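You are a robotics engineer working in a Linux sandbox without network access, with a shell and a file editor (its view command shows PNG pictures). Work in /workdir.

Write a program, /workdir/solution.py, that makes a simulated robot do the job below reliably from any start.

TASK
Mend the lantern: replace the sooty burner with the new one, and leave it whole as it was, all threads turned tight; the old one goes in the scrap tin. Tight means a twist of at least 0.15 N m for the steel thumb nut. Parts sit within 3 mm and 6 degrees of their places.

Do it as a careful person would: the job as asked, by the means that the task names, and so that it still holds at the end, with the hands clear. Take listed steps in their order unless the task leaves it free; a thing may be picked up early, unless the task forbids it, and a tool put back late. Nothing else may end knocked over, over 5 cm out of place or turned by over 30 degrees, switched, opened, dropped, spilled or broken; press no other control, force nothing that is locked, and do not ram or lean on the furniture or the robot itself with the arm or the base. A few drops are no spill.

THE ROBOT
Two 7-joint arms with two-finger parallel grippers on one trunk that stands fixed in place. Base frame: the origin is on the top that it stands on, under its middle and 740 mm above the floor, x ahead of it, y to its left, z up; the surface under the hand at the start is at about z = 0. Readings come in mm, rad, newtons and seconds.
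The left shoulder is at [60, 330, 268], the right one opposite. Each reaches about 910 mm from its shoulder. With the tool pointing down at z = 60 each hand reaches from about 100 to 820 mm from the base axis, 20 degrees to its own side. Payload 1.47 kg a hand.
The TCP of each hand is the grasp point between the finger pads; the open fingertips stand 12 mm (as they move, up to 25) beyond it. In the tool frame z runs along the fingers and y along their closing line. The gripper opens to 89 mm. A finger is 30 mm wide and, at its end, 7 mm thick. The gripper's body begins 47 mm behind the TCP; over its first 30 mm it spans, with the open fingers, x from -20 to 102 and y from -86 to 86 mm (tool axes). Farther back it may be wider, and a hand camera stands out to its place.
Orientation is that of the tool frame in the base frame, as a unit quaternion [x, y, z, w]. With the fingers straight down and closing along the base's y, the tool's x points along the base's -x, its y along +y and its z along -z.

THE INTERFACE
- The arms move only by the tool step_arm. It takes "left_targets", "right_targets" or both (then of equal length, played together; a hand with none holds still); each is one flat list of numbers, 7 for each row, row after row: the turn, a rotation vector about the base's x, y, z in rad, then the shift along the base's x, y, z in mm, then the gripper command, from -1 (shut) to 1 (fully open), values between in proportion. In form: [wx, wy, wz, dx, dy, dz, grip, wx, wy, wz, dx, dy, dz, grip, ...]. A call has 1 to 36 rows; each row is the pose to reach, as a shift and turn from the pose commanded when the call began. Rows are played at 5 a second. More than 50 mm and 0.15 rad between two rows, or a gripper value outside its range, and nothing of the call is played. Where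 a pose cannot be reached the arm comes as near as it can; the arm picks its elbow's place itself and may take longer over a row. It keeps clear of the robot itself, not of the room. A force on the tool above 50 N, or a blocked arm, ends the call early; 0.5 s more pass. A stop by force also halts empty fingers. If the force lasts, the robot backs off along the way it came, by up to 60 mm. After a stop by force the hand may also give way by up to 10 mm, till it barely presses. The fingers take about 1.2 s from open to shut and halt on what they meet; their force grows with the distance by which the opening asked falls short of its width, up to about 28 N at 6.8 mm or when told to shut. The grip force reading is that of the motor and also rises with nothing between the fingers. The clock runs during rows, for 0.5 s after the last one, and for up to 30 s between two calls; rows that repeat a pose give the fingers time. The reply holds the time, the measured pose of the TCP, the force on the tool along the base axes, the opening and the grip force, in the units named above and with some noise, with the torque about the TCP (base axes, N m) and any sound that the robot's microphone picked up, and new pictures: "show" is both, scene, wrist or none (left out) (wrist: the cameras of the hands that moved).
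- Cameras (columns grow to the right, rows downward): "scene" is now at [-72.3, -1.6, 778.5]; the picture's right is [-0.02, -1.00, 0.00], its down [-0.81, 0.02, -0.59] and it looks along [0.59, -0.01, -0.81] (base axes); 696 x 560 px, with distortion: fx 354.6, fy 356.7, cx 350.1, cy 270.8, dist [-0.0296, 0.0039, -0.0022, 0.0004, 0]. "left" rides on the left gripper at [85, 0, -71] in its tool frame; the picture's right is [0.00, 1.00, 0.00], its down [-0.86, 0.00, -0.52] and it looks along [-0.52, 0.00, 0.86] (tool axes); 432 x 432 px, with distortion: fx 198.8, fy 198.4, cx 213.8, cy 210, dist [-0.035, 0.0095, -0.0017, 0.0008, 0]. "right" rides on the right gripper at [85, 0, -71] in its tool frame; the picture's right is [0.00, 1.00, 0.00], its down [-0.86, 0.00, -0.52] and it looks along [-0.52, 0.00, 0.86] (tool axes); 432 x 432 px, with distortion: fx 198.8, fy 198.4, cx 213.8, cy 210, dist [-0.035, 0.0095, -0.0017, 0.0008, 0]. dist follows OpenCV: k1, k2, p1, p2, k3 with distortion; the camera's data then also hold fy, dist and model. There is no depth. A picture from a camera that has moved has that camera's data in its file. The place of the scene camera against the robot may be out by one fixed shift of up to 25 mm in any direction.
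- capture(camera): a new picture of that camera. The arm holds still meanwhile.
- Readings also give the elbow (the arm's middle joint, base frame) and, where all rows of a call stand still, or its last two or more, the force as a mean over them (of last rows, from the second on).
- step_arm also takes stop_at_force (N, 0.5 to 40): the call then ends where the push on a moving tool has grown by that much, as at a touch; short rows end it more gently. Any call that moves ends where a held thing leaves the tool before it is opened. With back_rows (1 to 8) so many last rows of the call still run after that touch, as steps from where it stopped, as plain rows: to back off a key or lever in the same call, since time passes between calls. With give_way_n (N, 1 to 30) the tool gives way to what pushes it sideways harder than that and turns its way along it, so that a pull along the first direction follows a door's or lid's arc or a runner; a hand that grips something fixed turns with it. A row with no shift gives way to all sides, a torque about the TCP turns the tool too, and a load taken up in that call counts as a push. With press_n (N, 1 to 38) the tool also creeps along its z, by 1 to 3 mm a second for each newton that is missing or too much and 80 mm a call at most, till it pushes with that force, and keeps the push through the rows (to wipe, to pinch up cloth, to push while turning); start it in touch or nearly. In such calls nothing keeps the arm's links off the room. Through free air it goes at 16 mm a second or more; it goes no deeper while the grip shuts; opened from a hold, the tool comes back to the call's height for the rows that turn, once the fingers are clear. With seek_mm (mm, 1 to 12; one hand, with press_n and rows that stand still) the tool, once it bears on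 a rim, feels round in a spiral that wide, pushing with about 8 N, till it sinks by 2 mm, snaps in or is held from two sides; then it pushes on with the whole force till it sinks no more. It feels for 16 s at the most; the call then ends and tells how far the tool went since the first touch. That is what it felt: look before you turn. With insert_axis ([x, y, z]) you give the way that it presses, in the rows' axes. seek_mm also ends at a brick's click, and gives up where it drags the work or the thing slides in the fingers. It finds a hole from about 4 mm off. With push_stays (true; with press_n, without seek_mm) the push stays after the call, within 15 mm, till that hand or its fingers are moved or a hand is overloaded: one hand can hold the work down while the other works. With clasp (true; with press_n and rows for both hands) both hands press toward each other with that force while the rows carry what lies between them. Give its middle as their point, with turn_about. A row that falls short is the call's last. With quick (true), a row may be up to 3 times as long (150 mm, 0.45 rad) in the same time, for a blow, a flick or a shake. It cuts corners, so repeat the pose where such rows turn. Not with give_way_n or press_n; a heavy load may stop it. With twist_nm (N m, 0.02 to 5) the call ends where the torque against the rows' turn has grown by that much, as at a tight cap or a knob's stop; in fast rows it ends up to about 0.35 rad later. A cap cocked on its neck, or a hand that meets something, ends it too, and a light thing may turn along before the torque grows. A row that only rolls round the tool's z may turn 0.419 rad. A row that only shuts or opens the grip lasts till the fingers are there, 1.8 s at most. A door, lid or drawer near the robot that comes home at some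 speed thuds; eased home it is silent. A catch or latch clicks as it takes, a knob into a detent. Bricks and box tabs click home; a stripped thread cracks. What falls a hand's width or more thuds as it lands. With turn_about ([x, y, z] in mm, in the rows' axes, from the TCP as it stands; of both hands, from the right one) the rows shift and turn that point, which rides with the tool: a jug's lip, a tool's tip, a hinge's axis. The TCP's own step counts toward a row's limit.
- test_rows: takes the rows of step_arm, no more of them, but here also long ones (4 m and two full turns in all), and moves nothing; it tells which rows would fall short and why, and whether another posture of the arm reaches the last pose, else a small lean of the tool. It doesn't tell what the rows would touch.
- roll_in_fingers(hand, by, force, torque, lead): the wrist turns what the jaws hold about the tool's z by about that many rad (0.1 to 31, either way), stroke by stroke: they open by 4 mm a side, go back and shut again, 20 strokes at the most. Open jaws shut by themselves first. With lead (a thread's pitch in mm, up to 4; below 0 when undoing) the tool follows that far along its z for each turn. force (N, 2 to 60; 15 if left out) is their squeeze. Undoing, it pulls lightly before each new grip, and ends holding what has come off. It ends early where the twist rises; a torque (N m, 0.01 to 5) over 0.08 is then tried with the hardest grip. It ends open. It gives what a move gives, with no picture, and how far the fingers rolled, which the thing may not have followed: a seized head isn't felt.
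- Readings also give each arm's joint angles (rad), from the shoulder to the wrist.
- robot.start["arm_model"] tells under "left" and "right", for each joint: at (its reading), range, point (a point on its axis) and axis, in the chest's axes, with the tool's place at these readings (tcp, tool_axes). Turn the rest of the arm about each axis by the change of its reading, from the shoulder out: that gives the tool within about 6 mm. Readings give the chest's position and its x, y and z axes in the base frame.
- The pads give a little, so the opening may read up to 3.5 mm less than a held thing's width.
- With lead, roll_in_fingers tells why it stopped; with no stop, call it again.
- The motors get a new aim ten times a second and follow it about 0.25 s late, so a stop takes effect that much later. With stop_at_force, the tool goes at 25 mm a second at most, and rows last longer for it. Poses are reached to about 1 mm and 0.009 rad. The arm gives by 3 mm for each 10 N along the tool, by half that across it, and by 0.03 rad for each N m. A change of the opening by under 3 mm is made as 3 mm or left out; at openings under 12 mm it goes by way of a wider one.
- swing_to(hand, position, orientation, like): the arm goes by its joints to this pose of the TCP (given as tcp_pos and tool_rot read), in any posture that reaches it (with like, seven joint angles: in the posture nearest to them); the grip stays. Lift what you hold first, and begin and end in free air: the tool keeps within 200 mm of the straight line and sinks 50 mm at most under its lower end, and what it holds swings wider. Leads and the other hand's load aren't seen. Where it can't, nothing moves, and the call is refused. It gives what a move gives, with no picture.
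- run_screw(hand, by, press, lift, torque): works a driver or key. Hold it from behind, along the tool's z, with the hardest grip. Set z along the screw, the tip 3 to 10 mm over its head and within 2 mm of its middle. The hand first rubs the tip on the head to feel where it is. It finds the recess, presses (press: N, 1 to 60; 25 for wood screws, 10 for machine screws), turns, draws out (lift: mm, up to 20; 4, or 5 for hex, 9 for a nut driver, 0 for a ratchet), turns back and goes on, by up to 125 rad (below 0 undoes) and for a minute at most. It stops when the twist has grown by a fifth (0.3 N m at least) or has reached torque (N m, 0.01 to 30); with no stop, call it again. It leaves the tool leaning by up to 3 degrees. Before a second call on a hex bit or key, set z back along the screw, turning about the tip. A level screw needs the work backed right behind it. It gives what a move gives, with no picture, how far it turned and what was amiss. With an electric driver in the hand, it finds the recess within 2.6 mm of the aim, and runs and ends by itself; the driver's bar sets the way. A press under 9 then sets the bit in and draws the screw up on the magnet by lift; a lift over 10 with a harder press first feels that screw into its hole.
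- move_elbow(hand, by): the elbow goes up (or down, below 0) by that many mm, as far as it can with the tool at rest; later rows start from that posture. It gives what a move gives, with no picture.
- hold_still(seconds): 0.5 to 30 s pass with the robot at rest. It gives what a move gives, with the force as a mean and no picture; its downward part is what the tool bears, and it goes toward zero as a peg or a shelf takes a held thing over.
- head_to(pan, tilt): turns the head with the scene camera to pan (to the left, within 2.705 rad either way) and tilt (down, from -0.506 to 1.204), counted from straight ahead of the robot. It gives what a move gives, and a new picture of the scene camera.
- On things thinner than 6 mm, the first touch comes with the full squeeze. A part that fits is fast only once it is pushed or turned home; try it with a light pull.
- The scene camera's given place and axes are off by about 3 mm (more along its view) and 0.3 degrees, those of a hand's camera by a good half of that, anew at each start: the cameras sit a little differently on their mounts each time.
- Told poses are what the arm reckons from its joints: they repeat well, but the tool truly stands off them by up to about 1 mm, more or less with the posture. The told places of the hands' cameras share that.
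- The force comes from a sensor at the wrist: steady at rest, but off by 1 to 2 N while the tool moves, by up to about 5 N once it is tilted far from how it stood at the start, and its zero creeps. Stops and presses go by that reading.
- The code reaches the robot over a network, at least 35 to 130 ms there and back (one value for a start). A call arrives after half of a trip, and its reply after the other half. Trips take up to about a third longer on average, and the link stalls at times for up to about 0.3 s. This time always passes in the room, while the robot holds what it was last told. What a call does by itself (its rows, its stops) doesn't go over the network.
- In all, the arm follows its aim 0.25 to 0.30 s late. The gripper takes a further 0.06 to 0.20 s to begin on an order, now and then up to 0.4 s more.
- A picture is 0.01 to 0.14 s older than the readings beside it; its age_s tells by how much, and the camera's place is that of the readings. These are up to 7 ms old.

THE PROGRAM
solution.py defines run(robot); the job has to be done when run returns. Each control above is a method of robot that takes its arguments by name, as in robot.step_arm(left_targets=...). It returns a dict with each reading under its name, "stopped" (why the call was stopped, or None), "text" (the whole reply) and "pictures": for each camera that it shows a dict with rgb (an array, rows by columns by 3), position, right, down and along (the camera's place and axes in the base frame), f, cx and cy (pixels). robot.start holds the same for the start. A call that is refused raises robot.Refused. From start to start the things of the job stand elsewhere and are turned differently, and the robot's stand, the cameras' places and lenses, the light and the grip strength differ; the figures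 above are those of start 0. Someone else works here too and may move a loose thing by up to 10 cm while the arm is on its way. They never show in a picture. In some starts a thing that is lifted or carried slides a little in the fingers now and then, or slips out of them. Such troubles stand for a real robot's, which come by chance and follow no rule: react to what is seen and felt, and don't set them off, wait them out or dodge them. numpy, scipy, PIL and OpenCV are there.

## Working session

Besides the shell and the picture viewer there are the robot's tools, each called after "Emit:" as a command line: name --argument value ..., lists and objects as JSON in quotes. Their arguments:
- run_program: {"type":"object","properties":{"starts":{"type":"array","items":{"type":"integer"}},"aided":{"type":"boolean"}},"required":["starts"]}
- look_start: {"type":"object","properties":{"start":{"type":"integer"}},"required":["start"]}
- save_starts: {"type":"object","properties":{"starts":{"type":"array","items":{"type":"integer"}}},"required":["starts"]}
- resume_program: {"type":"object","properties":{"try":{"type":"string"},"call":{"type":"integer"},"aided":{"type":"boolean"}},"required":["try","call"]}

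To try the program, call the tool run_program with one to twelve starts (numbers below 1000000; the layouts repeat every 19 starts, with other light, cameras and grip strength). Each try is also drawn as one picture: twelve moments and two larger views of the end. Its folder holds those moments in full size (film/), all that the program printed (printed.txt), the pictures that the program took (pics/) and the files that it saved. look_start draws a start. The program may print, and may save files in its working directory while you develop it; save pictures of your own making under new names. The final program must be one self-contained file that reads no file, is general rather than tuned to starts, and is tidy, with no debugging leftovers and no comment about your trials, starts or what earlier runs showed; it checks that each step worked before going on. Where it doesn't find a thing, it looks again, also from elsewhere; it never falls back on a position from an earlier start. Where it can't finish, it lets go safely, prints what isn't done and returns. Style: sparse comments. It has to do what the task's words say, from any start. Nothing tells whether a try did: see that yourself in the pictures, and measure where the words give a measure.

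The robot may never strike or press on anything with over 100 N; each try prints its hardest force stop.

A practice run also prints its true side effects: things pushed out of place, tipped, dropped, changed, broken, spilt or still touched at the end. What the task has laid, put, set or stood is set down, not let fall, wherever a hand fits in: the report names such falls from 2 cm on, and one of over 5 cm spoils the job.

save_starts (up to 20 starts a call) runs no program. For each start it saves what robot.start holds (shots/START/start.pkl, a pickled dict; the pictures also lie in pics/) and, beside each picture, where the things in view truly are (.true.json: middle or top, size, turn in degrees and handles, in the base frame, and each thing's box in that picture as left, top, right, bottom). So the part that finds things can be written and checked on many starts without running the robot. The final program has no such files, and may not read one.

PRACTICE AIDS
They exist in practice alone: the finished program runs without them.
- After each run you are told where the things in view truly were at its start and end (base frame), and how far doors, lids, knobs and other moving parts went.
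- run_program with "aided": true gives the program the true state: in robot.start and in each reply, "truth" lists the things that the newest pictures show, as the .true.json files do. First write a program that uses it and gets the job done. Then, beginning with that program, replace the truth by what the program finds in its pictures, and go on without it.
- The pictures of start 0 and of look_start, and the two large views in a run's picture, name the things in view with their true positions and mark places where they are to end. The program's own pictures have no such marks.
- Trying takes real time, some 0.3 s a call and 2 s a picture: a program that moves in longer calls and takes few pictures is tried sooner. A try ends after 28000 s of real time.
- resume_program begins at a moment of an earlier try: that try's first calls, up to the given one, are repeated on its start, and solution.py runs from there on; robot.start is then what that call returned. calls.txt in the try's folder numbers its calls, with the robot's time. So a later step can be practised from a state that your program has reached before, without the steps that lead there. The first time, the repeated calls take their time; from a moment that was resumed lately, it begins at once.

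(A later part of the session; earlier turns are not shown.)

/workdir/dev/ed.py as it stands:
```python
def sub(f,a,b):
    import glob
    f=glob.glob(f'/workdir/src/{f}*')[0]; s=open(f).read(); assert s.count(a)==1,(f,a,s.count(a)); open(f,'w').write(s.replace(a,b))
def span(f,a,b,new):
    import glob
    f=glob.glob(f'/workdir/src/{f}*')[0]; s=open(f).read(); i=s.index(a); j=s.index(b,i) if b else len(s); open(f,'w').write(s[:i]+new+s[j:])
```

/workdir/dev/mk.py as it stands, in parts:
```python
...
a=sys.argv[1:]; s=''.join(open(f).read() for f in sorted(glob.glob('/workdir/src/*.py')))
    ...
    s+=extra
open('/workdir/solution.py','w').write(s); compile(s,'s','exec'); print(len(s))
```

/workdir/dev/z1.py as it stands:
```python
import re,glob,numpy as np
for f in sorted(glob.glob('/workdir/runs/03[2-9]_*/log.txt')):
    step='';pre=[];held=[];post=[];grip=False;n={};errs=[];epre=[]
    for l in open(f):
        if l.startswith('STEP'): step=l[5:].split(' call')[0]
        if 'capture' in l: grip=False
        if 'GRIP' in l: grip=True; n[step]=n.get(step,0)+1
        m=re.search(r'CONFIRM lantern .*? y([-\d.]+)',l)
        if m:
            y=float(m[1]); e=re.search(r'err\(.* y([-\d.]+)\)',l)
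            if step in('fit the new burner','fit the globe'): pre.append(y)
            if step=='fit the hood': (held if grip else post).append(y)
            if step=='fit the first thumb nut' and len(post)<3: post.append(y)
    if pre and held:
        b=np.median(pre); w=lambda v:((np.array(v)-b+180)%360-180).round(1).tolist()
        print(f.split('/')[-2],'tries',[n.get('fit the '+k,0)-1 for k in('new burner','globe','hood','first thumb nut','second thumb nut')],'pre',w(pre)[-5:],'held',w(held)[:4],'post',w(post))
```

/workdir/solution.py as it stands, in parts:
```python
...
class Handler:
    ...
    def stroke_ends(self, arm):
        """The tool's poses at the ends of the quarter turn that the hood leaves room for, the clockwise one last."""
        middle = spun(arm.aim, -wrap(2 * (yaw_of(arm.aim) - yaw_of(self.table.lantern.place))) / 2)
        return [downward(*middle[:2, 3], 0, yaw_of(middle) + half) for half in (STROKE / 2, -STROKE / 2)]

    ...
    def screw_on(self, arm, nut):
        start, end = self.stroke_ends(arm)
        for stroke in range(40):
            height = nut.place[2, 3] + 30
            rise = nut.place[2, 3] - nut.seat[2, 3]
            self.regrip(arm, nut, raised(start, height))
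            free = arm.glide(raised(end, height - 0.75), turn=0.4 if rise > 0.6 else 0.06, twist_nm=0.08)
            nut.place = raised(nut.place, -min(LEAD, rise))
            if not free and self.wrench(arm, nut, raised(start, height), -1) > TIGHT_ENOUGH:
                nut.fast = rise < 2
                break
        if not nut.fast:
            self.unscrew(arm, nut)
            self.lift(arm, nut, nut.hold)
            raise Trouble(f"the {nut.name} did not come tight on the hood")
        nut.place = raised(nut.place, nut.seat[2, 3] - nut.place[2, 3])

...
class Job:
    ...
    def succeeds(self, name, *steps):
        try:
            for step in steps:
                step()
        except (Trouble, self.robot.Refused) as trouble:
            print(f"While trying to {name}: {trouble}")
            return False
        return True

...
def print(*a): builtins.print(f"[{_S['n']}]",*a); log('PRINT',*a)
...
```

```bash
cd /workdir && python dev/z1.py | grep 038_; for f in runs/03[78]_*/log.txt; do echo -n "$(basename $(dirname $f)) "; grep -h "WRENCH" $f | cut -c1-60 | tr -s ' ' | tr '\n' ';'; echo; done | head -30; grep -c REFUSED runs/03[78]_*/log.txt | grep -v ":0"; grep -h ">>" runs/03[78]_*/log.txt | cut -c1-120 | sort | uniq -c
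```

```text
038_start399 tries [1, 1, 1, 1, 1] pre [1.1, 0.0, 0.0, 0.1, 0.0] held [0.0, 0.0] post [0.0, 0.0, -0.1]
038_start400 tries [1, 1, 1, 1, 1] pre [-1.4, 0.0, -0.8, 0.0, 0.1] held [0.1, 0.1] post [-0.1, 0.1, 0.4]
038_start402 tries [1, 1, 1, 1, 1] pre [0.9, 0.1, 0.2, -0.2, -0.1] held [-0.1, -0.1] post [0.1, 0.2, -0.1]
038_start404 tries [1, 1, 1, 1, 1] pre [-1.4, 0.2, -0.2, 0.2, 0.3] held [0.3, 0.3] post [-0.1, 0.1, 0.2]
038_start405 tries [1, 1, 1, 1, 1] pre [0.0, -0.1, -0.2, 0.0, 0.0] held [0.0, 0.0] post [-0.3, 0.1, 0.1]
038_start408 tries [1, 1, 1, 3, 3] pre [0.8, -0.1, 0.0, 0.0, 0.0] held [0.0, 0.0] post [0.0, 0.2, 0.2]
038_start409 tries [1, 1, 1, 1, 2] pre [0.9, -0.1, 0.2, -0.1, -0.2] held [-0.2, -0.2] post [0.2, 0.2, 0.2]
038_start410 tries [1, 1, 1, 1, 1] pre [-0.4, 0.4, -0.1, -0.1, 0.1] held [0.1, 0.1] post [-0.1, 0.2, 0.6]
038_start411 tries [1, 1, 1, 3, 6] pre [0.0, -0.1, 0.0, 0.1, 0.0] held [0.0, 0.0] post [-0.2, 0.1, 0.1]
038_start412 tries [1, 1, 1, 2, 1] pre [1.0, 0.3, -1.1, -0.4, -0.2] held [-0.2, -0.2] post [-0.2, 0.2, 0.3]
038_start413 tries [1, 1, 1, 1, 3] pre [-0.9, -0.1, -0.1, 0.1, 0.1] held [0.1, 0.1] post [0.1, -0.1, 0.0]
038_start414 tries [1, 1, 1, 1, 2] pre [-0.7, 0.1, 0.4, 0.1, -0.1] held [-0.1, -0.1] post [-0.1, 0.2, 0.2]
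037_start392  WRENCH first thumb nut 1 0.11; WRENCH second thumb nut 1 0.1; WRENCH first thumb nut -1 0.26; WRENCH second thumb nut -1 0.19999999999999998;
037_start393  WRENCH first thumb nut 1 0.1; WRENCH second thumb nut 1 0.1; WRENCH first thumb nut -1 0.22; WRENCH second thumb nut -1 0.22;
037_start394  WRENCH first thumb nut 1 0.11; WRENCH second thumb nut 1 0.08; WRENCH first thumb nut -1 0.24; WRENCH second thumb nut -1 0.22999999999999998;
037_start395  WRENCH first thumb nut 1 0.11; WRENCH second thumb nut 1 0.11; WRENCH first thumb nut -1 0.24; WRENCH second thumb nut -1 0.19;
037_start396  WRENCH first thumb nut 1 0.09; WRENCH second thumb nut 1 0.09000000000000001; WRENCH first thumb nut -1 0.27; WRENCH second thumb nut -1 0.21000000000000002;
037_start397  WRENCH first thumb nut 1 0.09; WRENCH second thumb nut 1 0.09000000000000001; WRENCH first thumb nut -1 0.25; WRENCH second thumb nut -1 0.21000000000000002;
037_start398  WRENCH first thumb nut 1 0.1; WRENCH second thumb nut 1 0.1; WRENCH first thumb nut -1 0.22; WRENCH second thumb nut -1 0.22999999999999998;
037_start401  WRENCH first thumb nut 1 0.11; WRENCH second thumb nut 1 0.07; WRENCH first thumb nut -1 0.25; WRENCH second thumb nut -1 0.24;
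037_start403  WRENCH first thumb nut 1 0.11; WRENCH second thumb nut 1 0.1; WRENCH first thumb nut -1 0.2; WRENCH second thumb nut -1 0.2;
037_start406  WRENCH first thumb nut 1 0.12; WRENCH second thumb nut 1 0.09999999999999999; WRENCH first thumb nut -1 0.25; WRENCH second thumb nut -1 0.2;
037_start407  WRENCH first thumb nut 1 0.09000000000000001; WRENCH second thumb nut 1 0.1; WRENCH first thumb nut -1 0.21; WRENCH second thumb nut -1 0.21;
037_start410  WRENCH first thumb nut 1 0.11; WRENCH second thumb nut 1 0.09; WRENCH first thumb nut -1 0.18; WRENCH second thumb nut -1 0.21;
038_start399  WRENCH first thumb nut 1 0.12; WRENCH second thumb nut 1 0.06; WRENCH first thumb nut -1 0.25; WRENCH second thumb nut -1 0.22;
038_start400  WRENCH first thumb nut 1 0.1; WRENCH second thumb nut 1 0.11; WRENCH first thumb nut -1 0.019999999999999997; WRENCH first thumb nut -1 0.22; WRENCH second thumb nut -1 0.22;
038_start402  WRENCH first thumb nut 1 0.1; WRENCH second thumb nut 1 0.09; WRENCH first thumb nut -1 0.22999999999999998; WRENCH second thumb nut -1 0.19;
038_start404  WRENCH first thumb nut 1 0.1; WRENCH second thumb nut 1 0.09; WRENCH first thumb nut -1 0.03; WRENCH first thumb nut -1 0.24; WRENCH second thumb nut -1 0.19;
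038_start405  WRENCH second thumb nut 1 0.1; WRENCH first thumb nut -1 0.22; WRENCH second thumb nut -1 0.22999999999999998;
038_start408  WRENCH first thumb nut 1 0.1; WRENCH second thumb nut 1 0.08; WRENCH first thumb nut -1 0.19; WRENCH second thumb nut -1 0.22;
038_start409  WRENCH first thumb nut 1 0.1; WRENCH second thumb nut 1 0.08; WRENCH first thumb nut -1 0.22; WRENCH second thumb nut -1 0.23;
038_start410  WRENCH first thumb nut 1 0.1; WRENCH second thumb nut 1 0.08; WRENCH first thumb nut -1 0.18000000000000002; WRENCH second thumb nut -1 0.24;
038_start411  WRENCH first thumb nut 1 0.11; WRENCH second thumb nut 1 0.11; WRENCH first thumb nut -1 0.22; WRENCH second thumb nut -1 0.22;
038_start412  WRENCH first thumb nut 1 0.11; WRENCH second thumb nut 1 0.11; WRENCH first thumb nut -1 0.22999999999999998; WRENCH second thumb nut -1 0.21;
038_start413  WRENCH first thumb nut 1 0.09; WRENCH second thumb nut 1 0.060000000000000005; WRENCH first thumb nut -1 0.24; WRENCH second thumb nut -1 0.2;
038_start414  WRENCH first thumb nut 1 0.1; WRENCH second thumb nut 1 0.11; WRENCH first thumb nut -1 0.18; WRENCH second thumb nut -1 0.2;
runs/037_start392/log.txt:4
      1    >> heard: thud
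```

View /workdir/runs/038_start408/film.png

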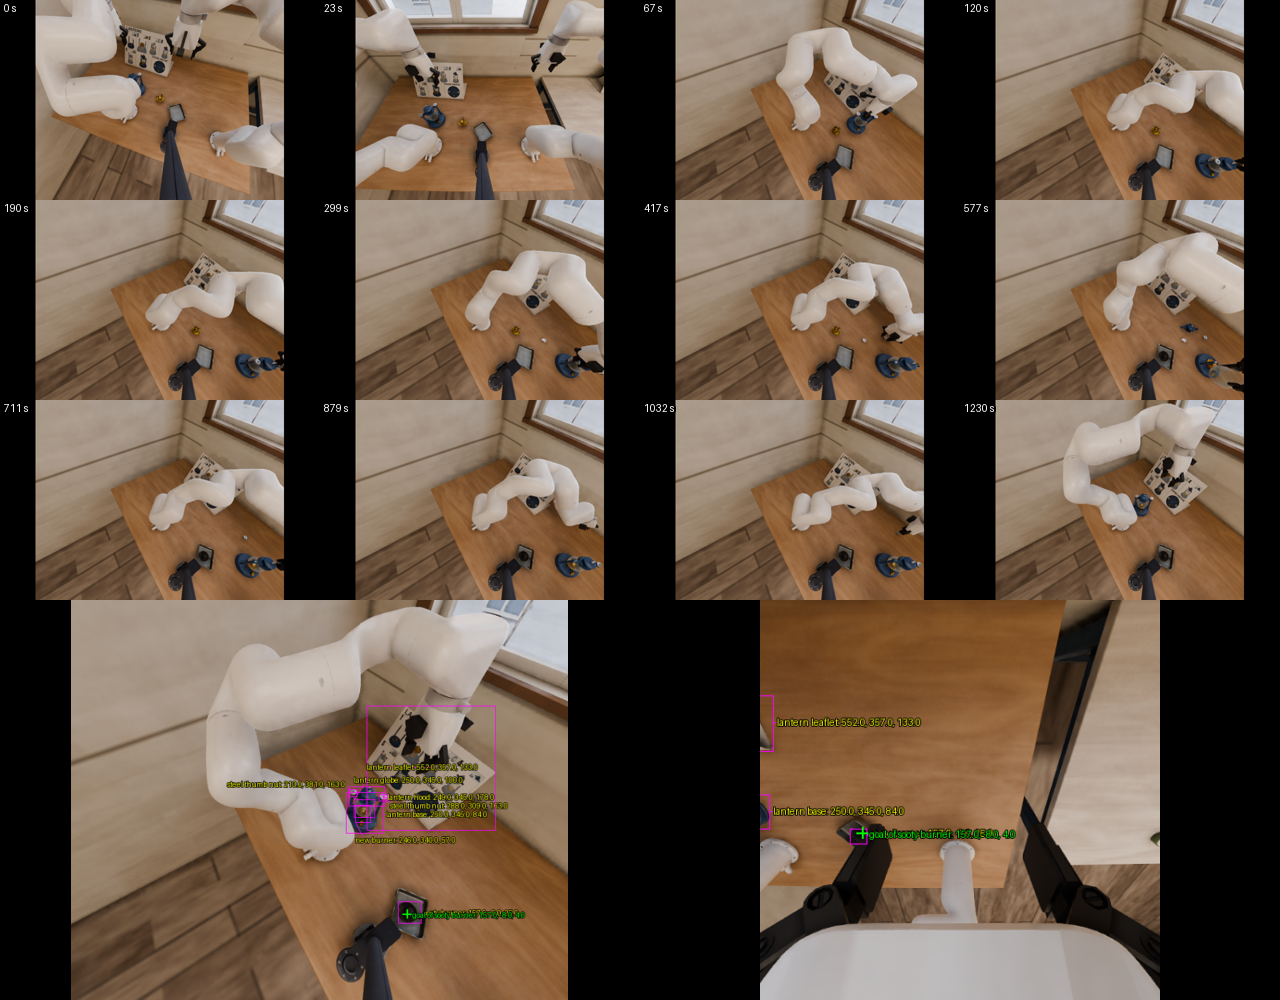

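```bash
cd /workdir/dev && cat > e38.py <<'E'
from ed import *
sub('80','''        except (Trouble, self.robot.Refused) as trouble:
''','''        except Exception as trouble:        # whatever it is, the hands must still get to let go safely
''')
E
python e38.py && cd .. && cat dev/mk.py && python dev/mk.py final && python - <<'E'
import ast,re,collections
s=open('/workdir/solution.py').read(); t=ast.parse(s)
print(len(s.splitlines()),'lines; longest',max(map(len,s.splitlines())))
words=collections.Counter(re.findall(r'\w+',re.sub(r'""".*?"""|#[^\n]*','',s,flags=re.S)))
names=set()
for n in ast.walk(t):
    if isinstance(n,(ast.FunctionDef,ast.ClassDef)): names.add(n.name)
    if isinstance(n,ast.alias): names.add(n.asname or n.name)
    if isinstance(n,ast.Name) and isinstance(n.ctx,ast.Store): names.add(n.id)
    if isinstance(n,ast.Attribute) and isinstance(n.ctx,ast.Store): names.add(n.attr)
print('used once:',[n for n in names if words[n]<2])
for f in ast.walk(t):
    if isinstance(f,ast.FunctionDef):
        st={n.id for n in ast.walk(f) if isinstance(n,ast.Name) and isinstance(n.ctx,ast.Store)}|{a.arg for a in f.args.args}
        ld={n.id for n in ast.walk(f) if isinstance(n,ast.Name) and isinstance(n.ctx,ast.Load)}
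        if st-ld-{'_','self'}: print(f.name,st-ld-{'_','self'})
E
grep -n "print(\|open(\|pickle\|truth\|import \|TODO\|debug\|trial\|sleep" solution.py; grep -n "#" solution.py | cut -c1-150
```

```text
# python dev/mk.py [final] | [run call] [probe.py]
import sys,glob,pickle,zlib,base64
a=sys.argv[1:]; s=''.join(open(f).read() for f in sorted(glob.glob('/workdir/src/*.py')))
if a[:1]!=['final']:
    extra=open(a.pop()).read() if a and a[-1].endswith('.py') else ''
    s+=open('/workdir/dev/dbg.py').read()
    if a:
        r=pickle.load(open(f'/workdir/runs/{a[0]}/rec.pkl','rb')); name,st=r['states'][int(a[1])]
        d=dict(name=name,state=st,room=r['room'],n=int(a[1]),pics={h:{k:v for k,v in r['start']['pictures'][h].items() if k!='rgb'} for h in('left','right')})
        s+=f"import zlib,base64\nRESUME=zlib.decompress(base64.b64decode({base64.b64encode(zlib.compress(pickle.dumps(d)))!r}))\n"
    else: s+="RESUME=None\n"
    s+=extra
open('/workdir/solution.py','w').write(s); compile(s,'s','exec'); print(len(s))
104016
2093 lines; longest 120
used once: []
screw_on {'stroke'}
5:from copy import copy
6:from dataclasses import dataclass, field, replace
7:from functools import partial
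8:from itertools import islice, product
10:import cv2
11:import numpy as np
12:from scipy.ndimage import gaussian_filter1d, maximum_filter
13:from scipy.sparse.csgraph import dijkstra
14:from scipy.spatial import ConvexHull
15:from scipy.spatial.distance import cdist
16:from scipy.spatial.transform import Rotation
2065:            print(f"While trying to {name}: {trouble}")
2089:        print("Not done: " + "; ".join(undone) if undone else "The lantern is mended.")
27:# ---------------------------------------------------------------- poses
100:# ---------------------------------------------------------------- shapes of the parts
131:THREAD = 5.8                # from where a nut rides on the top of its thread down to its seat
198:# ---------------------------------------------------------------- model of the arms
200:# The left arm is the mirror image of the right one.
316:# ---------------------------------------------------------------- fitting shapes to pictures
341:        self.range = np.full(self.rgb.shape[:2], FAR, np.float32)       # how far each pixel sees past the robot
387:# From red, green and blue to brightness, warmth and greenness.
554:# ---------------------------------------------------------------- the table seen from above
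623:        # An edge that a shoulder's sweep, the head or an arm overhangs cannot be a wall.
671:# ---------------------------------------------------------------- the things of the job
678:    grips: list                 # tool poses in the thing's frame
679:    width: float                # between the pads
680:    opening: float              # of the fingers on their way to it
681:    doubt: float = 4.0          # by how much the width may differ
694:    bulk: np.ndarray            # balls that enclose it
698:    waist: tuple = ()           # the height at which it is taken when it lies awkwardly, and its width there
699:    rests: tuple = ()           # the tilts and spins, in degrees, at which it can lie on the table
700:    seat: np.ndarray = None     # its pose on the lantern's base
701:    depth: float = 0.0          # how far it sinks into its seat
702:    play: float = 0.0           # how far off it may be and still go in
703:    yaws: tuple = (0, 90)       # angles in degrees from the line of the posts at which the hand fits there
706:    fast: bool = False          # it is known to be home in its seat, and tight if it is a nut
707:    lost: bool = False          # it has to be looked for near its place
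708:    toppled: bool = False       # it is not known to be upright
710:    missed: list = field(default_factory=list)      # points at which it seemed to be, but was not to be had
804:        self.home = None        # where the lantern stood when it was first touched
824:# ---------------------------------------------------------------- driving an arm
929:# ---------------------------------------------------------------- looking
1004:        # The hood looks the same from both sides: of its two poses, the one nearer to the last is taken.
1023:        # In the hand, the hood hides one of the two studs that tell how the lantern is turned.
1117:# ---------------------------------------------------------------- planning
1121:LIFT = 36                   # of a part over the table
1137:        self.dead_ends = []         # (side, tool pose) to which no route was found
1138:        self.trail = []             # (arm, joints) from which each swing began
1139:        self.taken = []             # points on the table at which a part could not be set down
1140:        self.whim, self.dice = 0.0, np.random.default_rng(0)        # a random cost that varies plans after failures
1141:        self.bumps = {side: np.zeros((0, 7)) for side in HANDS}     # postures in which an arm was stopped
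1170:                  # With the wrist behind the shoulder's upright, a swing may end in another posture than that asked.
1511:# ---------------------------------------------------------------- handling
1513:LEAD = 0.25                 # a nut's travel in one stroke
1524:        self.close_in = None        # while a hand is among the things: its arm, its opening and the poses of its way
1527:    # -- getting about
1597:    # -- looking
1675:    # -- taking and putting
1704:            # A nut that has merely fallen onto its thread locks when it is turned back.
1788:                # The burner keeps the turn that was seen from higher up, where its knob showed better.
1791:            # A first push may end at a mere graze on the rim.
1825:    # -- the thumb nuts
1848:                # Seen as it will be seen when it goes back on, the nut shows where to aim for the stud.
1907:# ---------------------------------------------------------------- the job
1941:        # A thing that has been moved since a picture was taken must not leave clutter behind.
2064:        except Exception as trouble:        # whatever it is, the hands must still get to let go safely
2086:                # Once the sooty burner is out, the lantern can be put together wherever that burner is.
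```

```bash
cd /workdir/dev && python - <<'E'
from ed import *
sub('70','''        start, end = self.stroke_ends(arm)
        for stroke in range(40):''','''        start, end = self.stroke_ends(arm)
        for _ in range(40):''')
E
cd .. && python dev/mk.py final && python -c "import solution; print(solution.run)" && rm -rf __pycache__ && cp solution.py /tmp/final_039.py && rm -rf /tmp/src_039 && cp -r src /tmp/src_039 && md5sum solution.py
```

```text
104011
<function run at 0x7fdafe04f560>
78472f7d2b3794632a8bd4a3533b20a3  solution.py
```

Emit:
run_program --starts '[415,416,417,418,419,420,421,422,423,424,425,426]'

```text
start 415: the program ran to its end; ended at 969 s after 509 calls; force stops 0; side effects: none; picture: runs/039_start415/film.png
truly, at the start (base frame, mm): lantern base middle [595.0, 88.0, 84.0], turned 173.0 degrees; new burner middle [389.0, 54.0, 21.0], turned -162.0 degrees; lantern globe middle [595.0, 88.0, 100.0], turned 173.0 degrees; lantern hood middle [595.0, 88.0, 178.0], turned 173.0 degrees; steel thumb nut middle [647.0, 82.0, 163.0], turned 173.0 degrees; steel thumb nut middle [543.0, 93.0, 163.0], turned 173.0 degrees; sooty burner middle [596.0, 94.0, 57.0], turned 173.0 degrees; lan scrap top [359.0, -103.0, 4.0], turned -172.0 degrees; scrap tin middle [359.0, -103.0, 14.0], turned -172.0 degrees
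truly, at the end (base frame, mm): lantern base middle [592.0, 87.0, 84.0], turned 172.0 degrees; new burner middle [593.0, 94.0, 57.0], turned 171.0 degrees; lantern globe middle [592.0, 88.0, 100.0], turned 167.0 degrees; lantern hood middle [592.0, 88.0, 178.0], turned 172.0 degrees; steel thumb nut middle [643.0, 80.0, 163.0], turned -178.0 degrees; steel thumb nut middle [540.0, 95.0, 163.0], turned 180.0 degrees; sooty burner middle [359.0, -102.0, 25.0], turned 99.0 degrees; lan scrap top [359.0, -103.0, 4.0], turned -172.0 degrees; scrap tin middle [359.0, -103.0, 14.0], turned -172.0 degrees
The lantern is mended.

start 416: the program ran to its end; ended at 982 s after 541 calls; force stops 0; side effects: none; picture: runs/039_start416/film.png
truly, at the start (base frame, mm): lantern base middle [506.0, -82.0, 84.0], turned 179.0 degrees; new burner middle [489.0, 98.0, 21.0], turned -136.0 degrees; lantern globe middle [506.0, -82.0, 100.0], turned 179.0 degrees; lantern hood middle [506.0, -82.0, 178.0], turned 179.0 degrees; steel thumb nut middle [558.0, -83.0, 163.0], turned 179.0 degrees; steel thumb nut middle [454.0, -81.0, 163.0], turned 179.0 degrees; sooty burner middle [506.0, -75.0, 57.0], turned 179.0 degrees; lan scrap top [300.0, 37.0, 4.0], turned -158.0 degrees; scrap tin middle [300.0, 37.0, 14.0], turned -158.0 degrees
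truly, at the end (base frame, mm): lantern base middle [507.0, -80.0, 84.0], turned 179.0 degrees; new burner middle [508.0, -74.0, 57.0], turned 179.0 degrees; lantern globe middle [508.0, -80.0, 100.0], turned 179.0 degrees; lantern hood middle [508.0, -79.0, 178.0], turned 179.0 degrees; steel thumb nut middle [559.0, -81.0, 163.0], turned -170.0 degrees; steel thumb nut middle [455.0, -79.0, 163.0], turned -170.0 degrees; sooty burner middle [302.0, 38.0, 25.0], turned 112.0 degrees; lan scrap top [300.0, 37.0, 4.0], turned -158.0 degrees; scrap tin middle [300.0, 37.0, 14.0], turned -158.0 degrees
The lantern is mended.

start 417: the program ran to its end; ended at 1344 s after 711 calls; force stops 0; side effects: none; picture: runs/039_start417/film.png
truly, at the start (base frame, mm): lantern base middle [234.0, 222.0, 84.0], turned -56.0 degrees; new burner middle [219.0, -9.0, 21.0], turned -150.0 degrees; lantern globe middle [234.0, 222.0, 100.0], turned -56.0 degrees; lantern hood middle [234.0, 222.0, 178.0], turned -56.0 degrees; steel thumb nut middle [205.0, 265.0, 163.0], turned -56.0 degrees; steel thumb nut middle [264.0, 179.0, 163.0], turned -56.0 degrees; sooty burner middle [229.0, 218.0, 57.0], turned -56.0 degrees; lan scrap top [335.0, -222.0, 4.0], turned -101.0 degrees; lantern leaflet middle [561.0, 251.0, 133.0], turned -102.0 degrees; scrap tin middle [335.0, -222.0, 14.0], turned -101.0 degrees
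truly, at the end (base frame, mm): lantern base middle [234.0, 222.0, 84.0], turned -56.0 degrees; new burner middle [229.0, 218.0, 57.0], turned -56.0 degrees; lantern globe middle [234.0, 223.0, 100.0], turned -56.0 degrees; lantern hood middle [233.0, 222.0, 178.0], turned -56.0 degrees; steel thumb nut middle [205.0, 265.0, 163.0], turned -1.0 degrees; steel thumb nut middle [263.0, 179.0, 163.0], turned 120.0 degrees; sooty burner middle [336.0, -223.0, 25.0], turned 78.0 degrees; lan scrap top [335.0, -222.0, 4.0], turned -101.0 degrees; lantern leaflet middle [561.0, 251.0, 133.0], turned -102.0 degrees; scrap tin middle [335.0, -222.0, 14.0], turned -101.0 degrees
While trying to take off the second thumb nut: row 2 steps farther than a row can; nothing moved
While trying to fit the first thumb nut: the fingers did not close on the first thumb nut
The lantern is mended.

start 418: the program ran to its end; ended at 1787 s after 693 calls; force stops 0; side effects: none; picture: runs/039_start418/film.png
truly, at the start (base frame, mm): lantern base middle [647.0, 75.0, 84.0], turned -151.0 degrees; new burner middle [400.0, -20.0, 21.0], turned 110.0 degrees; lantern globe middle [647.0, 75.0, 100.0], turned -151.0 degrees; lantern hood middle [647.0, 75.0, 178.0], turned -151.0 degrees; steel thumb nut middle [693.0, 100.0, 163.0], turned -151.0 degrees; steel thumb nut middle [602.0, 50.0, 163.0], turned -151.0 degrees; sooty burner middle [644.0, 80.0, 57.0], turned -151.0 degrees; lan scrap top [268.0, 45.0, 4.0], turned -172.0 degrees; scrap tin middle [268.0, 45.0, 14.0], turned -172.0 degrees
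truly, at the end (base frame, mm): sooty burner middle [270.0, 45.0, 25.0], turned 97.0 degrees; lan scrap top [268.0, 45.0, 4.0], turned -172.0 degrees
While trying to take off the second thumb nut: the second thumb nut slipped out of the fingers
While trying to take off the second thumb nut: the fingers did not close on the second thumb nut
While trying to fit the first thumb nut: the first thumb nut slipped out of the fingers
While trying to fit the second thumb nut: neither hand can get at the second thumb nut
While trying to fit the second thumb nut: there is no free way for the left arm
While trying to fit the second thumb nut: there is no free way for the left arm
While trying to fit the second thumb nut: there is no free way for the left arm
While trying to fit the second thumb nut: there is no free way for the right arm
While trying to fit the second thumb nut: there is no free way for the left arm
While trying to fit the second thumb nut: there is no free way for the left arm
While trying to fit the second thumb nut: there is no free way for the left arm
While trying to fit the second thumb nut: there is no free way for the left arm
While trying to fit the second thumb nut: there is no free way for the right arm
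While trying to fit the second thumb nut: there is no free way for the left arm
While trying to fit the second thumb nut: there is no free way for the right arm
Not done: fit the second thumb nut; stand the lantern where it stood; move the hands clear

start 419: the program ran to its end; ended at 1035 s after 556 calls; force stops 0; side effects: none; picture: runs/039_start419/film.png
truly, at the start (base frame, mm): lantern base middle [330.0, 72.0, 84.0], turned -134.0 degrees; new burner middle [128.0, 25.0, 21.0], turned -80.0 degrees; lantern globe middle [330.0, 72.0, 100.0], turned -134.0 degrees; lantern hood middle [330.0, 72.0, 178.0], turned -134.0 degrees; steel thumb nut middle [366.0, 110.0, 163.0], turned -134.0 degrees; steel thumb nut middle [294.0, 35.0, 163.0], turned -134.0 degrees; sooty burner middle [325.0, 77.0, 57.0], turned -134.0 degrees; lan scrap top [66.0, -136.0, 4.0], turned -148.0 degrees; lantern leaflet middle [608.0, 4.0, 133.0], turned -138.0 degrees
truly, at the end (base frame, mm): lantern base middle [329.0, 72.0, 84.0], turned -134.0 degrees; new burner middle [325.0, 77.0, 57.0], turned -135.0 degrees; lantern globe middle [330.0, 73.0, 100.0], turned -134.0 degrees; lantern hood middle [329.0, 73.0, 178.0], turned -134.0 degrees; steel thumb nut middle [365.0, 110.0, 163.0], turned -123.0 degrees; steel thumb nut middle [293.0, 35.0, 163.0], turned -121.0 degrees; sooty burner middle [68.0, -136.0, 25.0], turned 76.0 degrees; lan scrap top [66.0, -136.0, 4.0], turned -148.0 degrees; lantern leaflet middle [608.0, 4.0, 133.0], turned -138.0 degrees
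The lantern is mended.

start 420: the program ran to its end; ended at 1063 s after 577 calls; force stops 0; side effects: none; picture: runs/039_start420/film.png
truly, at the start (base frame, mm): lantern base middle [684.0, 32.0, 84.0], turned -131.0 degrees; new burner middle [445.0, -33.0, 21.0], turned -134.0 degrees; lantern globe middle [684.0, 32.0, 100.0], turned -131.0 degrees; lantern hood middle [684.0, 32.0, 178.0], turned -131.0 degrees; steel thumb nut middle [718.0, 72.0, 163.0], turned -131.0 degrees; steel thumb nut middle [650.0, -7.0, 163.0], turned -131.0 degrees; sooty burner middle [679.0, 36.0, 57.0], turned -131.0 degrees; lan scrap top [297.0, 103.0, 4.0], turned 149.0 degrees; scrap tin middle [297.0, 103.0, 14.0], turned 149.0 degrees
truly, at the end (base frame, mm): lantern base middle [684.0, 30.0, 84.0], turned -131.0 degrees; new burner middle [679.0, 34.0, 57.0], turned -130.0 degrees; lantern globe middle [685.0, 30.0, 100.0], turned -131.0 degrees; lantern hood middle [684.0, 31.0, 178.0], turned -131.0 degrees; steel thumb nut middle [718.0, 69.0, 163.0], turned -121.0 degrees; steel thumb nut middle [650.0, -9.0, 163.0], turned -120.0 degrees; sooty burner middle [298.0, 104.0, 25.0], turned 149.0 degrees; lan scrap top [297.0, 103.0, 4.0], turned 149.0 degrees
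The lantern is mended.

start 421: the program ran to its end; ended at 1039 s after 567 calls; force stops 0; side effects: none; picture: runs/039_start421/film.png
truly, at the start (base frame, mm): lantern base middle [38.0, 187.0, 84.0], turned -101.0 degrees; new burner middle [212.0, 52.0, 21.0], turned 144.0 degrees; lantern globe middle [38.0, 187.0, 100.0], turned -101.0 degrees; lantern hood middle [38.0, 187.0, 178.0], turned -101.0 degrees; steel thumb nut middle [48.0, 238.0, 163.0], turned -101.0 degrees; steel thumb nut middle [28.0, 136.0, 163.0], turned -101.0 degrees; sooty burner middle [32.0, 189.0, 57.0], turned -101.0 degrees; lan scrap top [83.0, -143.0, 4.0], turned -105.0 degrees; lantern leaflet middle [350.0, 487.0, 133.0], turned -88.0 degrees
truly, at the end (base frame, mm): lantern base middle [39.0, 187.0, 84.0], turned -101.0 degrees; new burner middle [34.0, 187.0, 57.0], turned -100.0 degrees; lantern globe middle [39.0, 185.0, 100.0], turned -102.0 degrees; lantern hood middle [39.0, 187.0, 178.0], turned -101.0 degrees; steel thumb nut middle [49.0, 238.0, 163.0], turned -92.0 degrees; steel thumb nut middle [29.0, 136.0, 163.0], turned -89.0 degrees; sooty burner middle [83.0, -144.0, 25.0], turned 165.0 degrees; lan scrap top [83.0, -143.0, 4.0], turned -105.0 degrees; lantern leaflet middle [350.0, 487.0, 133.0], turned -88.0 degrees
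The lantern is mended.

start 422: the program ran to its end; ended at 968 s after 543 calls; force stops 0; side effects: none; picture: runs/039_start422/film.png
truly, at the start (base frame, mm): lantern base middle [170.0, 116.0, 84.0], turned -90.0 degrees; new burner middle [132.0, -17.0, 21.0], turned -7.0 degrees; lantern globe middle [170.0, 116.0, 100.0], turned -90.0 degrees; lantern hood middle [170.0, 116.0, 178.0], turned -90.0 degrees; steel thumb nut middle [171.0, 168.0, 163.0], turned -90.0 degrees; steel thumb nut middle [170.0, 64.0, 163.0], turned -90.0 degrees; sooty burner middle [164.0, 116.0, 57.0], turned -90.0 degrees; lan scrap top [315.0, -247.0, 4.0], turned -98.0 degrees; lantern leaflet middle [514.0, 283.0, 133.0], turned -97.0 degrees
truly, at the end (base frame, mm): lantern base middle [171.0, 115.0, 84.0], turned -90.0 degrees; new burner middle [165.0, 115.0, 57.0], turned -90.0 degrees; lantern globe middle [171.0, 115.0, 100.0], turned -90.0 degrees; lantern hood middle [171.0, 116.0, 178.0], turned -90.0 degrees; steel thumb nut middle [172.0, 167.0, 163.0], turned -80.0 degrees; steel thumb nut middle [171.0, 63.0, 163.0], turned 87.0 degrees; sooty burner middle [313.0, -246.0, 25.0], turned -143.0 degrees; lan scrap top [315.0, -247.0, 4.0], turned -98.0 degrees; lantern leaflet middle [514.0, 283.0, 133.0], turned -97.0 degrees; scrap tin middle [315.0, -247.0, 14.0], turned -98.0 degrees
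While trying to fit the hood: the hood is not where it was
The lantern is mended.

start 423: the program ran to its end; ended at 1057 s after 548 calls; force stops 0; side effects: none; picture: runs/039_start423/film.png
truly, at the start (base frame, mm): lantern base middle [191.0, 173.0, 84.0], turned -104.0 degrees; new burner middle [373.0, -96.0, 21.0], turned 145.0 degrees; lantern globe middle [191.0, 173.0, 100.0], turned -104.0 degrees; lantern hood middle [191.0, 173.0, 178.0], turned -104.0 degrees; steel thumb nut middle [204.0, 224.0, 163.0], turned -104.0 degrees; steel thumb nut middle [179.0, 123.0, 163.0], turned -104.0 degrees; sooty burner middle [185.0, 175.0, 57.0], turned -104.0 degrees; lan scrap top [218.0, -68.0, 4.0], turned -69.0 degrees; scrap tin middle [218.0, -68.0, 14.0], turned -69.0 degrees; lantern leaflet middle [525.0, 372.0, 133.0], turned -99.0 degrees
truly, at the end (base frame, mm): lantern base middle [191.0, 174.0, 84.0], turned -104.0 degrees; new burner middle [186.0, 175.0, 57.0], turned -105.0 degrees; lantern globe middle [193.0, 174.0, 100.0], turned -105.0 degrees; lantern hood middle [191.0, 174.0, 178.0], turned -104.0 degrees; steel thumb nut middle [204.0, 224.0, 163.0], turned -93.0 degrees; steel thumb nut middle [179.0, 123.0, 163.0], turned -94.0 degrees; sooty burner middle [218.0, -68.0, 25.0], turned -115.0 degrees; lan scrap top [218.0, -68.0, 4.0], turned -69.0 degrees; lantern leaflet middle [525.0, 372.0, 133.0], turned -99.0 degrees
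While trying to fit the globe: the globe is not where it was
The lantern is mended.

start 424: the program ran to its end; ended at 1053 s after 549 calls; force stops 0; side effects: none; picture: runs/039_start424/film.png
truly, at the start (base frame, mm): lantern base middle [100.0, 151.0, 84.0], turned -124.0 degrees; new burner middle [386.0, -63.0, 21.0], turned 87.0 degrees; lantern globe middle [100.0, 151.0, 100.0], turned -124.0 degrees; lantern hood middle [100.0, 151.0, 178.0], turned -124.0 degrees; steel thumb nut middle [129.0, 194.0, 163.0], turned -124.0 degrees; steel thumb nut middle [71.0, 108.0, 163.0], turned -124.0 degrees; sooty burner middle [95.0, 155.0, 57.0], turned -124.0 degrees; lan scrap top [218.0, -80.0, 4.0], turned -67.0 degrees; lantern leaflet middle [447.0, 440.0, 133.0], turned -89.0 degrees; scrap tin middle [218.0, -80.0, 14.0], turned -67.0 degrees
truly, at the end (base frame, mm): lantern base middle [99.0, 152.0, 84.0], turned -124.0 degrees; new burner middle [94.0, 157.0, 57.0], turned -124.0 degrees; lantern globe middle [100.0, 154.0, 100.0], turned -123.0 degrees; lantern hood middle [99.0, 153.0, 178.0], turned -124.0 degrees; steel thumb nut middle [128.0, 196.0, 163.0], turned -111.0 degrees; steel thumb nut middle [70.0, 109.0, 163.0], turned -110.0 degrees; sooty burner middle [219.0, -80.0, 25.0], turned -157.0 degrees; lan scrap top [218.0, -80.0, 4.0], turned -67.0 degrees; lantern leaflet middle [447.0, 440.0, 133.0], turned -89.0 degrees
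The lantern is mended.

start 425: the program ran to its end; ended at 1080 s after 564 calls; force stops 0; side effects: none; picture: runs/039_start425/film.png
truly, at the start (base frame, mm): lantern base middle [620.0, -7.0, 84.0], turned -158.0 degrees; new burner middle [569.0, 137.0, 21.0], turned 82.0 degrees; lantern globe middle [620.0, -7.0, 100.0], turned -158.0 degrees; lantern hood middle [620.0, -7.0, 178.0], turned -158.0 degrees; steel thumb nut middle [668.0, 13.0, 163.0], turned -158.0 degrees; steel thumb nut middle [572.0, -26.0, 163.0], turned -158.0 degrees; sooty burner middle [617.0, -1.0, 57.0], turned -158.0 degrees; lan scrap top [401.0, 13.0, 4.0], turned 12.0 degrees; scrap tin middle [401.0, 13.0, 14.0], turned 12.0 degrees
truly, at the end (base frame, mm): lantern base middle [617.0, -7.0, 84.0], turned -159.0 degrees; new burner middle [614.0, -2.0, 57.0], turned -158.0 degrees; lantern globe middle [616.0, -8.0, 100.0], turned -158.0 degrees; lantern hood middle [618.0, -7.0, 178.0], turned -159.0 degrees; steel thumb nut middle [665.0, 12.0, 163.0], turned -148.0 degrees; steel thumb nut middle [568.0, -26.0, 163.0], turned -149.0 degrees; sooty burner middle [401.0, 11.0, 25.0], turned 12.0 degrees; lan scrap top [401.0, 13.0, 4.0], turned 12.0 degrees
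The lantern is mended.

start 426: the program ran to its end; ended at 1146 s after 634 calls; force stops 0; side effects: none; picture: runs/039_start426/film.png
truly, at the start (base frame, mm): lantern base middle [234.0, 402.0, 84.0], turned -111.0 degrees; new burner middle [222.0, 235.0, 21.0], turned -176.0 degrees; lantern globe middle [234.0, 402.0, 100.0], turned -111.0 degrees; lantern hood middle [234.0, 402.0, 178.0], turned -111.0 degrees; steel thumb nut middle [253.0, 450.0, 163.0], turned -111.0 degrees; steel thumb nut middle [215.0, 354.0, 163.0], turned -111.0 degrees; sooty burner middle [228.0, 404.0, 57.0], turned -111.0 degrees; lan scrap top [34.0, 141.0, 4.0], turned -146.0 degrees
truly, at the end (base frame, mm): lantern base middle [232.0, 403.0, 84.0], turned -112.0 degrees; new burner middle [226.0, 405.0, 57.0], turned -111.0 degrees; lantern globe middle [232.0, 404.0, 100.0], turned -113.0 degrees; lantern hood middle [232.0, 404.0, 178.0], turned -112.0 degrees; steel thumb nut middle [252.0, 451.0, 163.0], turned -9.0 degrees; steel thumb nut middle [212.0, 355.0, 163.0], turned -102.0 degrees; sooty burner middle [35.0, 140.0, 25.0], turned 34.0 degrees; lan scrap top [34.0, 141.0, 4.0], turned -146.0 degrees; lantern leaflet middle [511.0, 419.0, 133.0], turned -87.0 degrees
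While trying to fit the hood: the hood is not where it was
The lantern is mended.
```

```bash
cd /workdir; ls runs/039_start418 runs/039_start418/pics | head -30; ls runs/039_start418/pics | wc -l; wc runs/039_start418/calls.txt; sed -n '1,6p;150,175p' runs/039_start418/calls.txt | cut -c1-260
```

```text
runs/039_start418:
calls.txt
film
film.png
pics
printed.txt
solution.py

runs/039_start418/pics:
000_left.json
000_left.png
000_right.json
000_right.png
000_scene.json
000_scene.png
001_scene.json
001_scene.png
002_scene.json
002_scene.png
003_scene.json
003_scene.png
004_scene.json
004_scene.png
005_scene.json
005_scene.png
011_scene.json
011_scene.png
012_scene.json
012_scene.png
013_scene.json
210
  681  2724 14195 runs/039_start418/calls.txt
1 2.5 s head_to
2 4.3 s head_to
3 6.1 s head_to
4 8.0 s head_to
5 9.8 s head_to
6 12.5 s swing_to
150 294.5 s step_arm
151 296.0 s step_arm
152 299.0 s step_arm
153 300.4 s step_arm
154 303.7 s step_arm
155 305.1 s step_arm
156 308.2 s step_arm
157 310.4 s step_arm
158 313.3 s step_arm
159 315.5 s step_arm
160 319.2 s step_arm
161 320.6 s step_arm
162 323.4 s step_arm
163 325.7 s step_arm
164 329.3 s step_arm
165 331.2 s step_arm
166 334.0 s step_arm
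167 335.5 s step_arm
168 338.3 s step_arm
169 339.8 s step_arm
170 342.6 s step_arm
171 344.5 s step_arm
172 347.3 s step_arm
173 349.6 s step_arm
174 352.6 s step_arm
175 354.0 s step_arm
```

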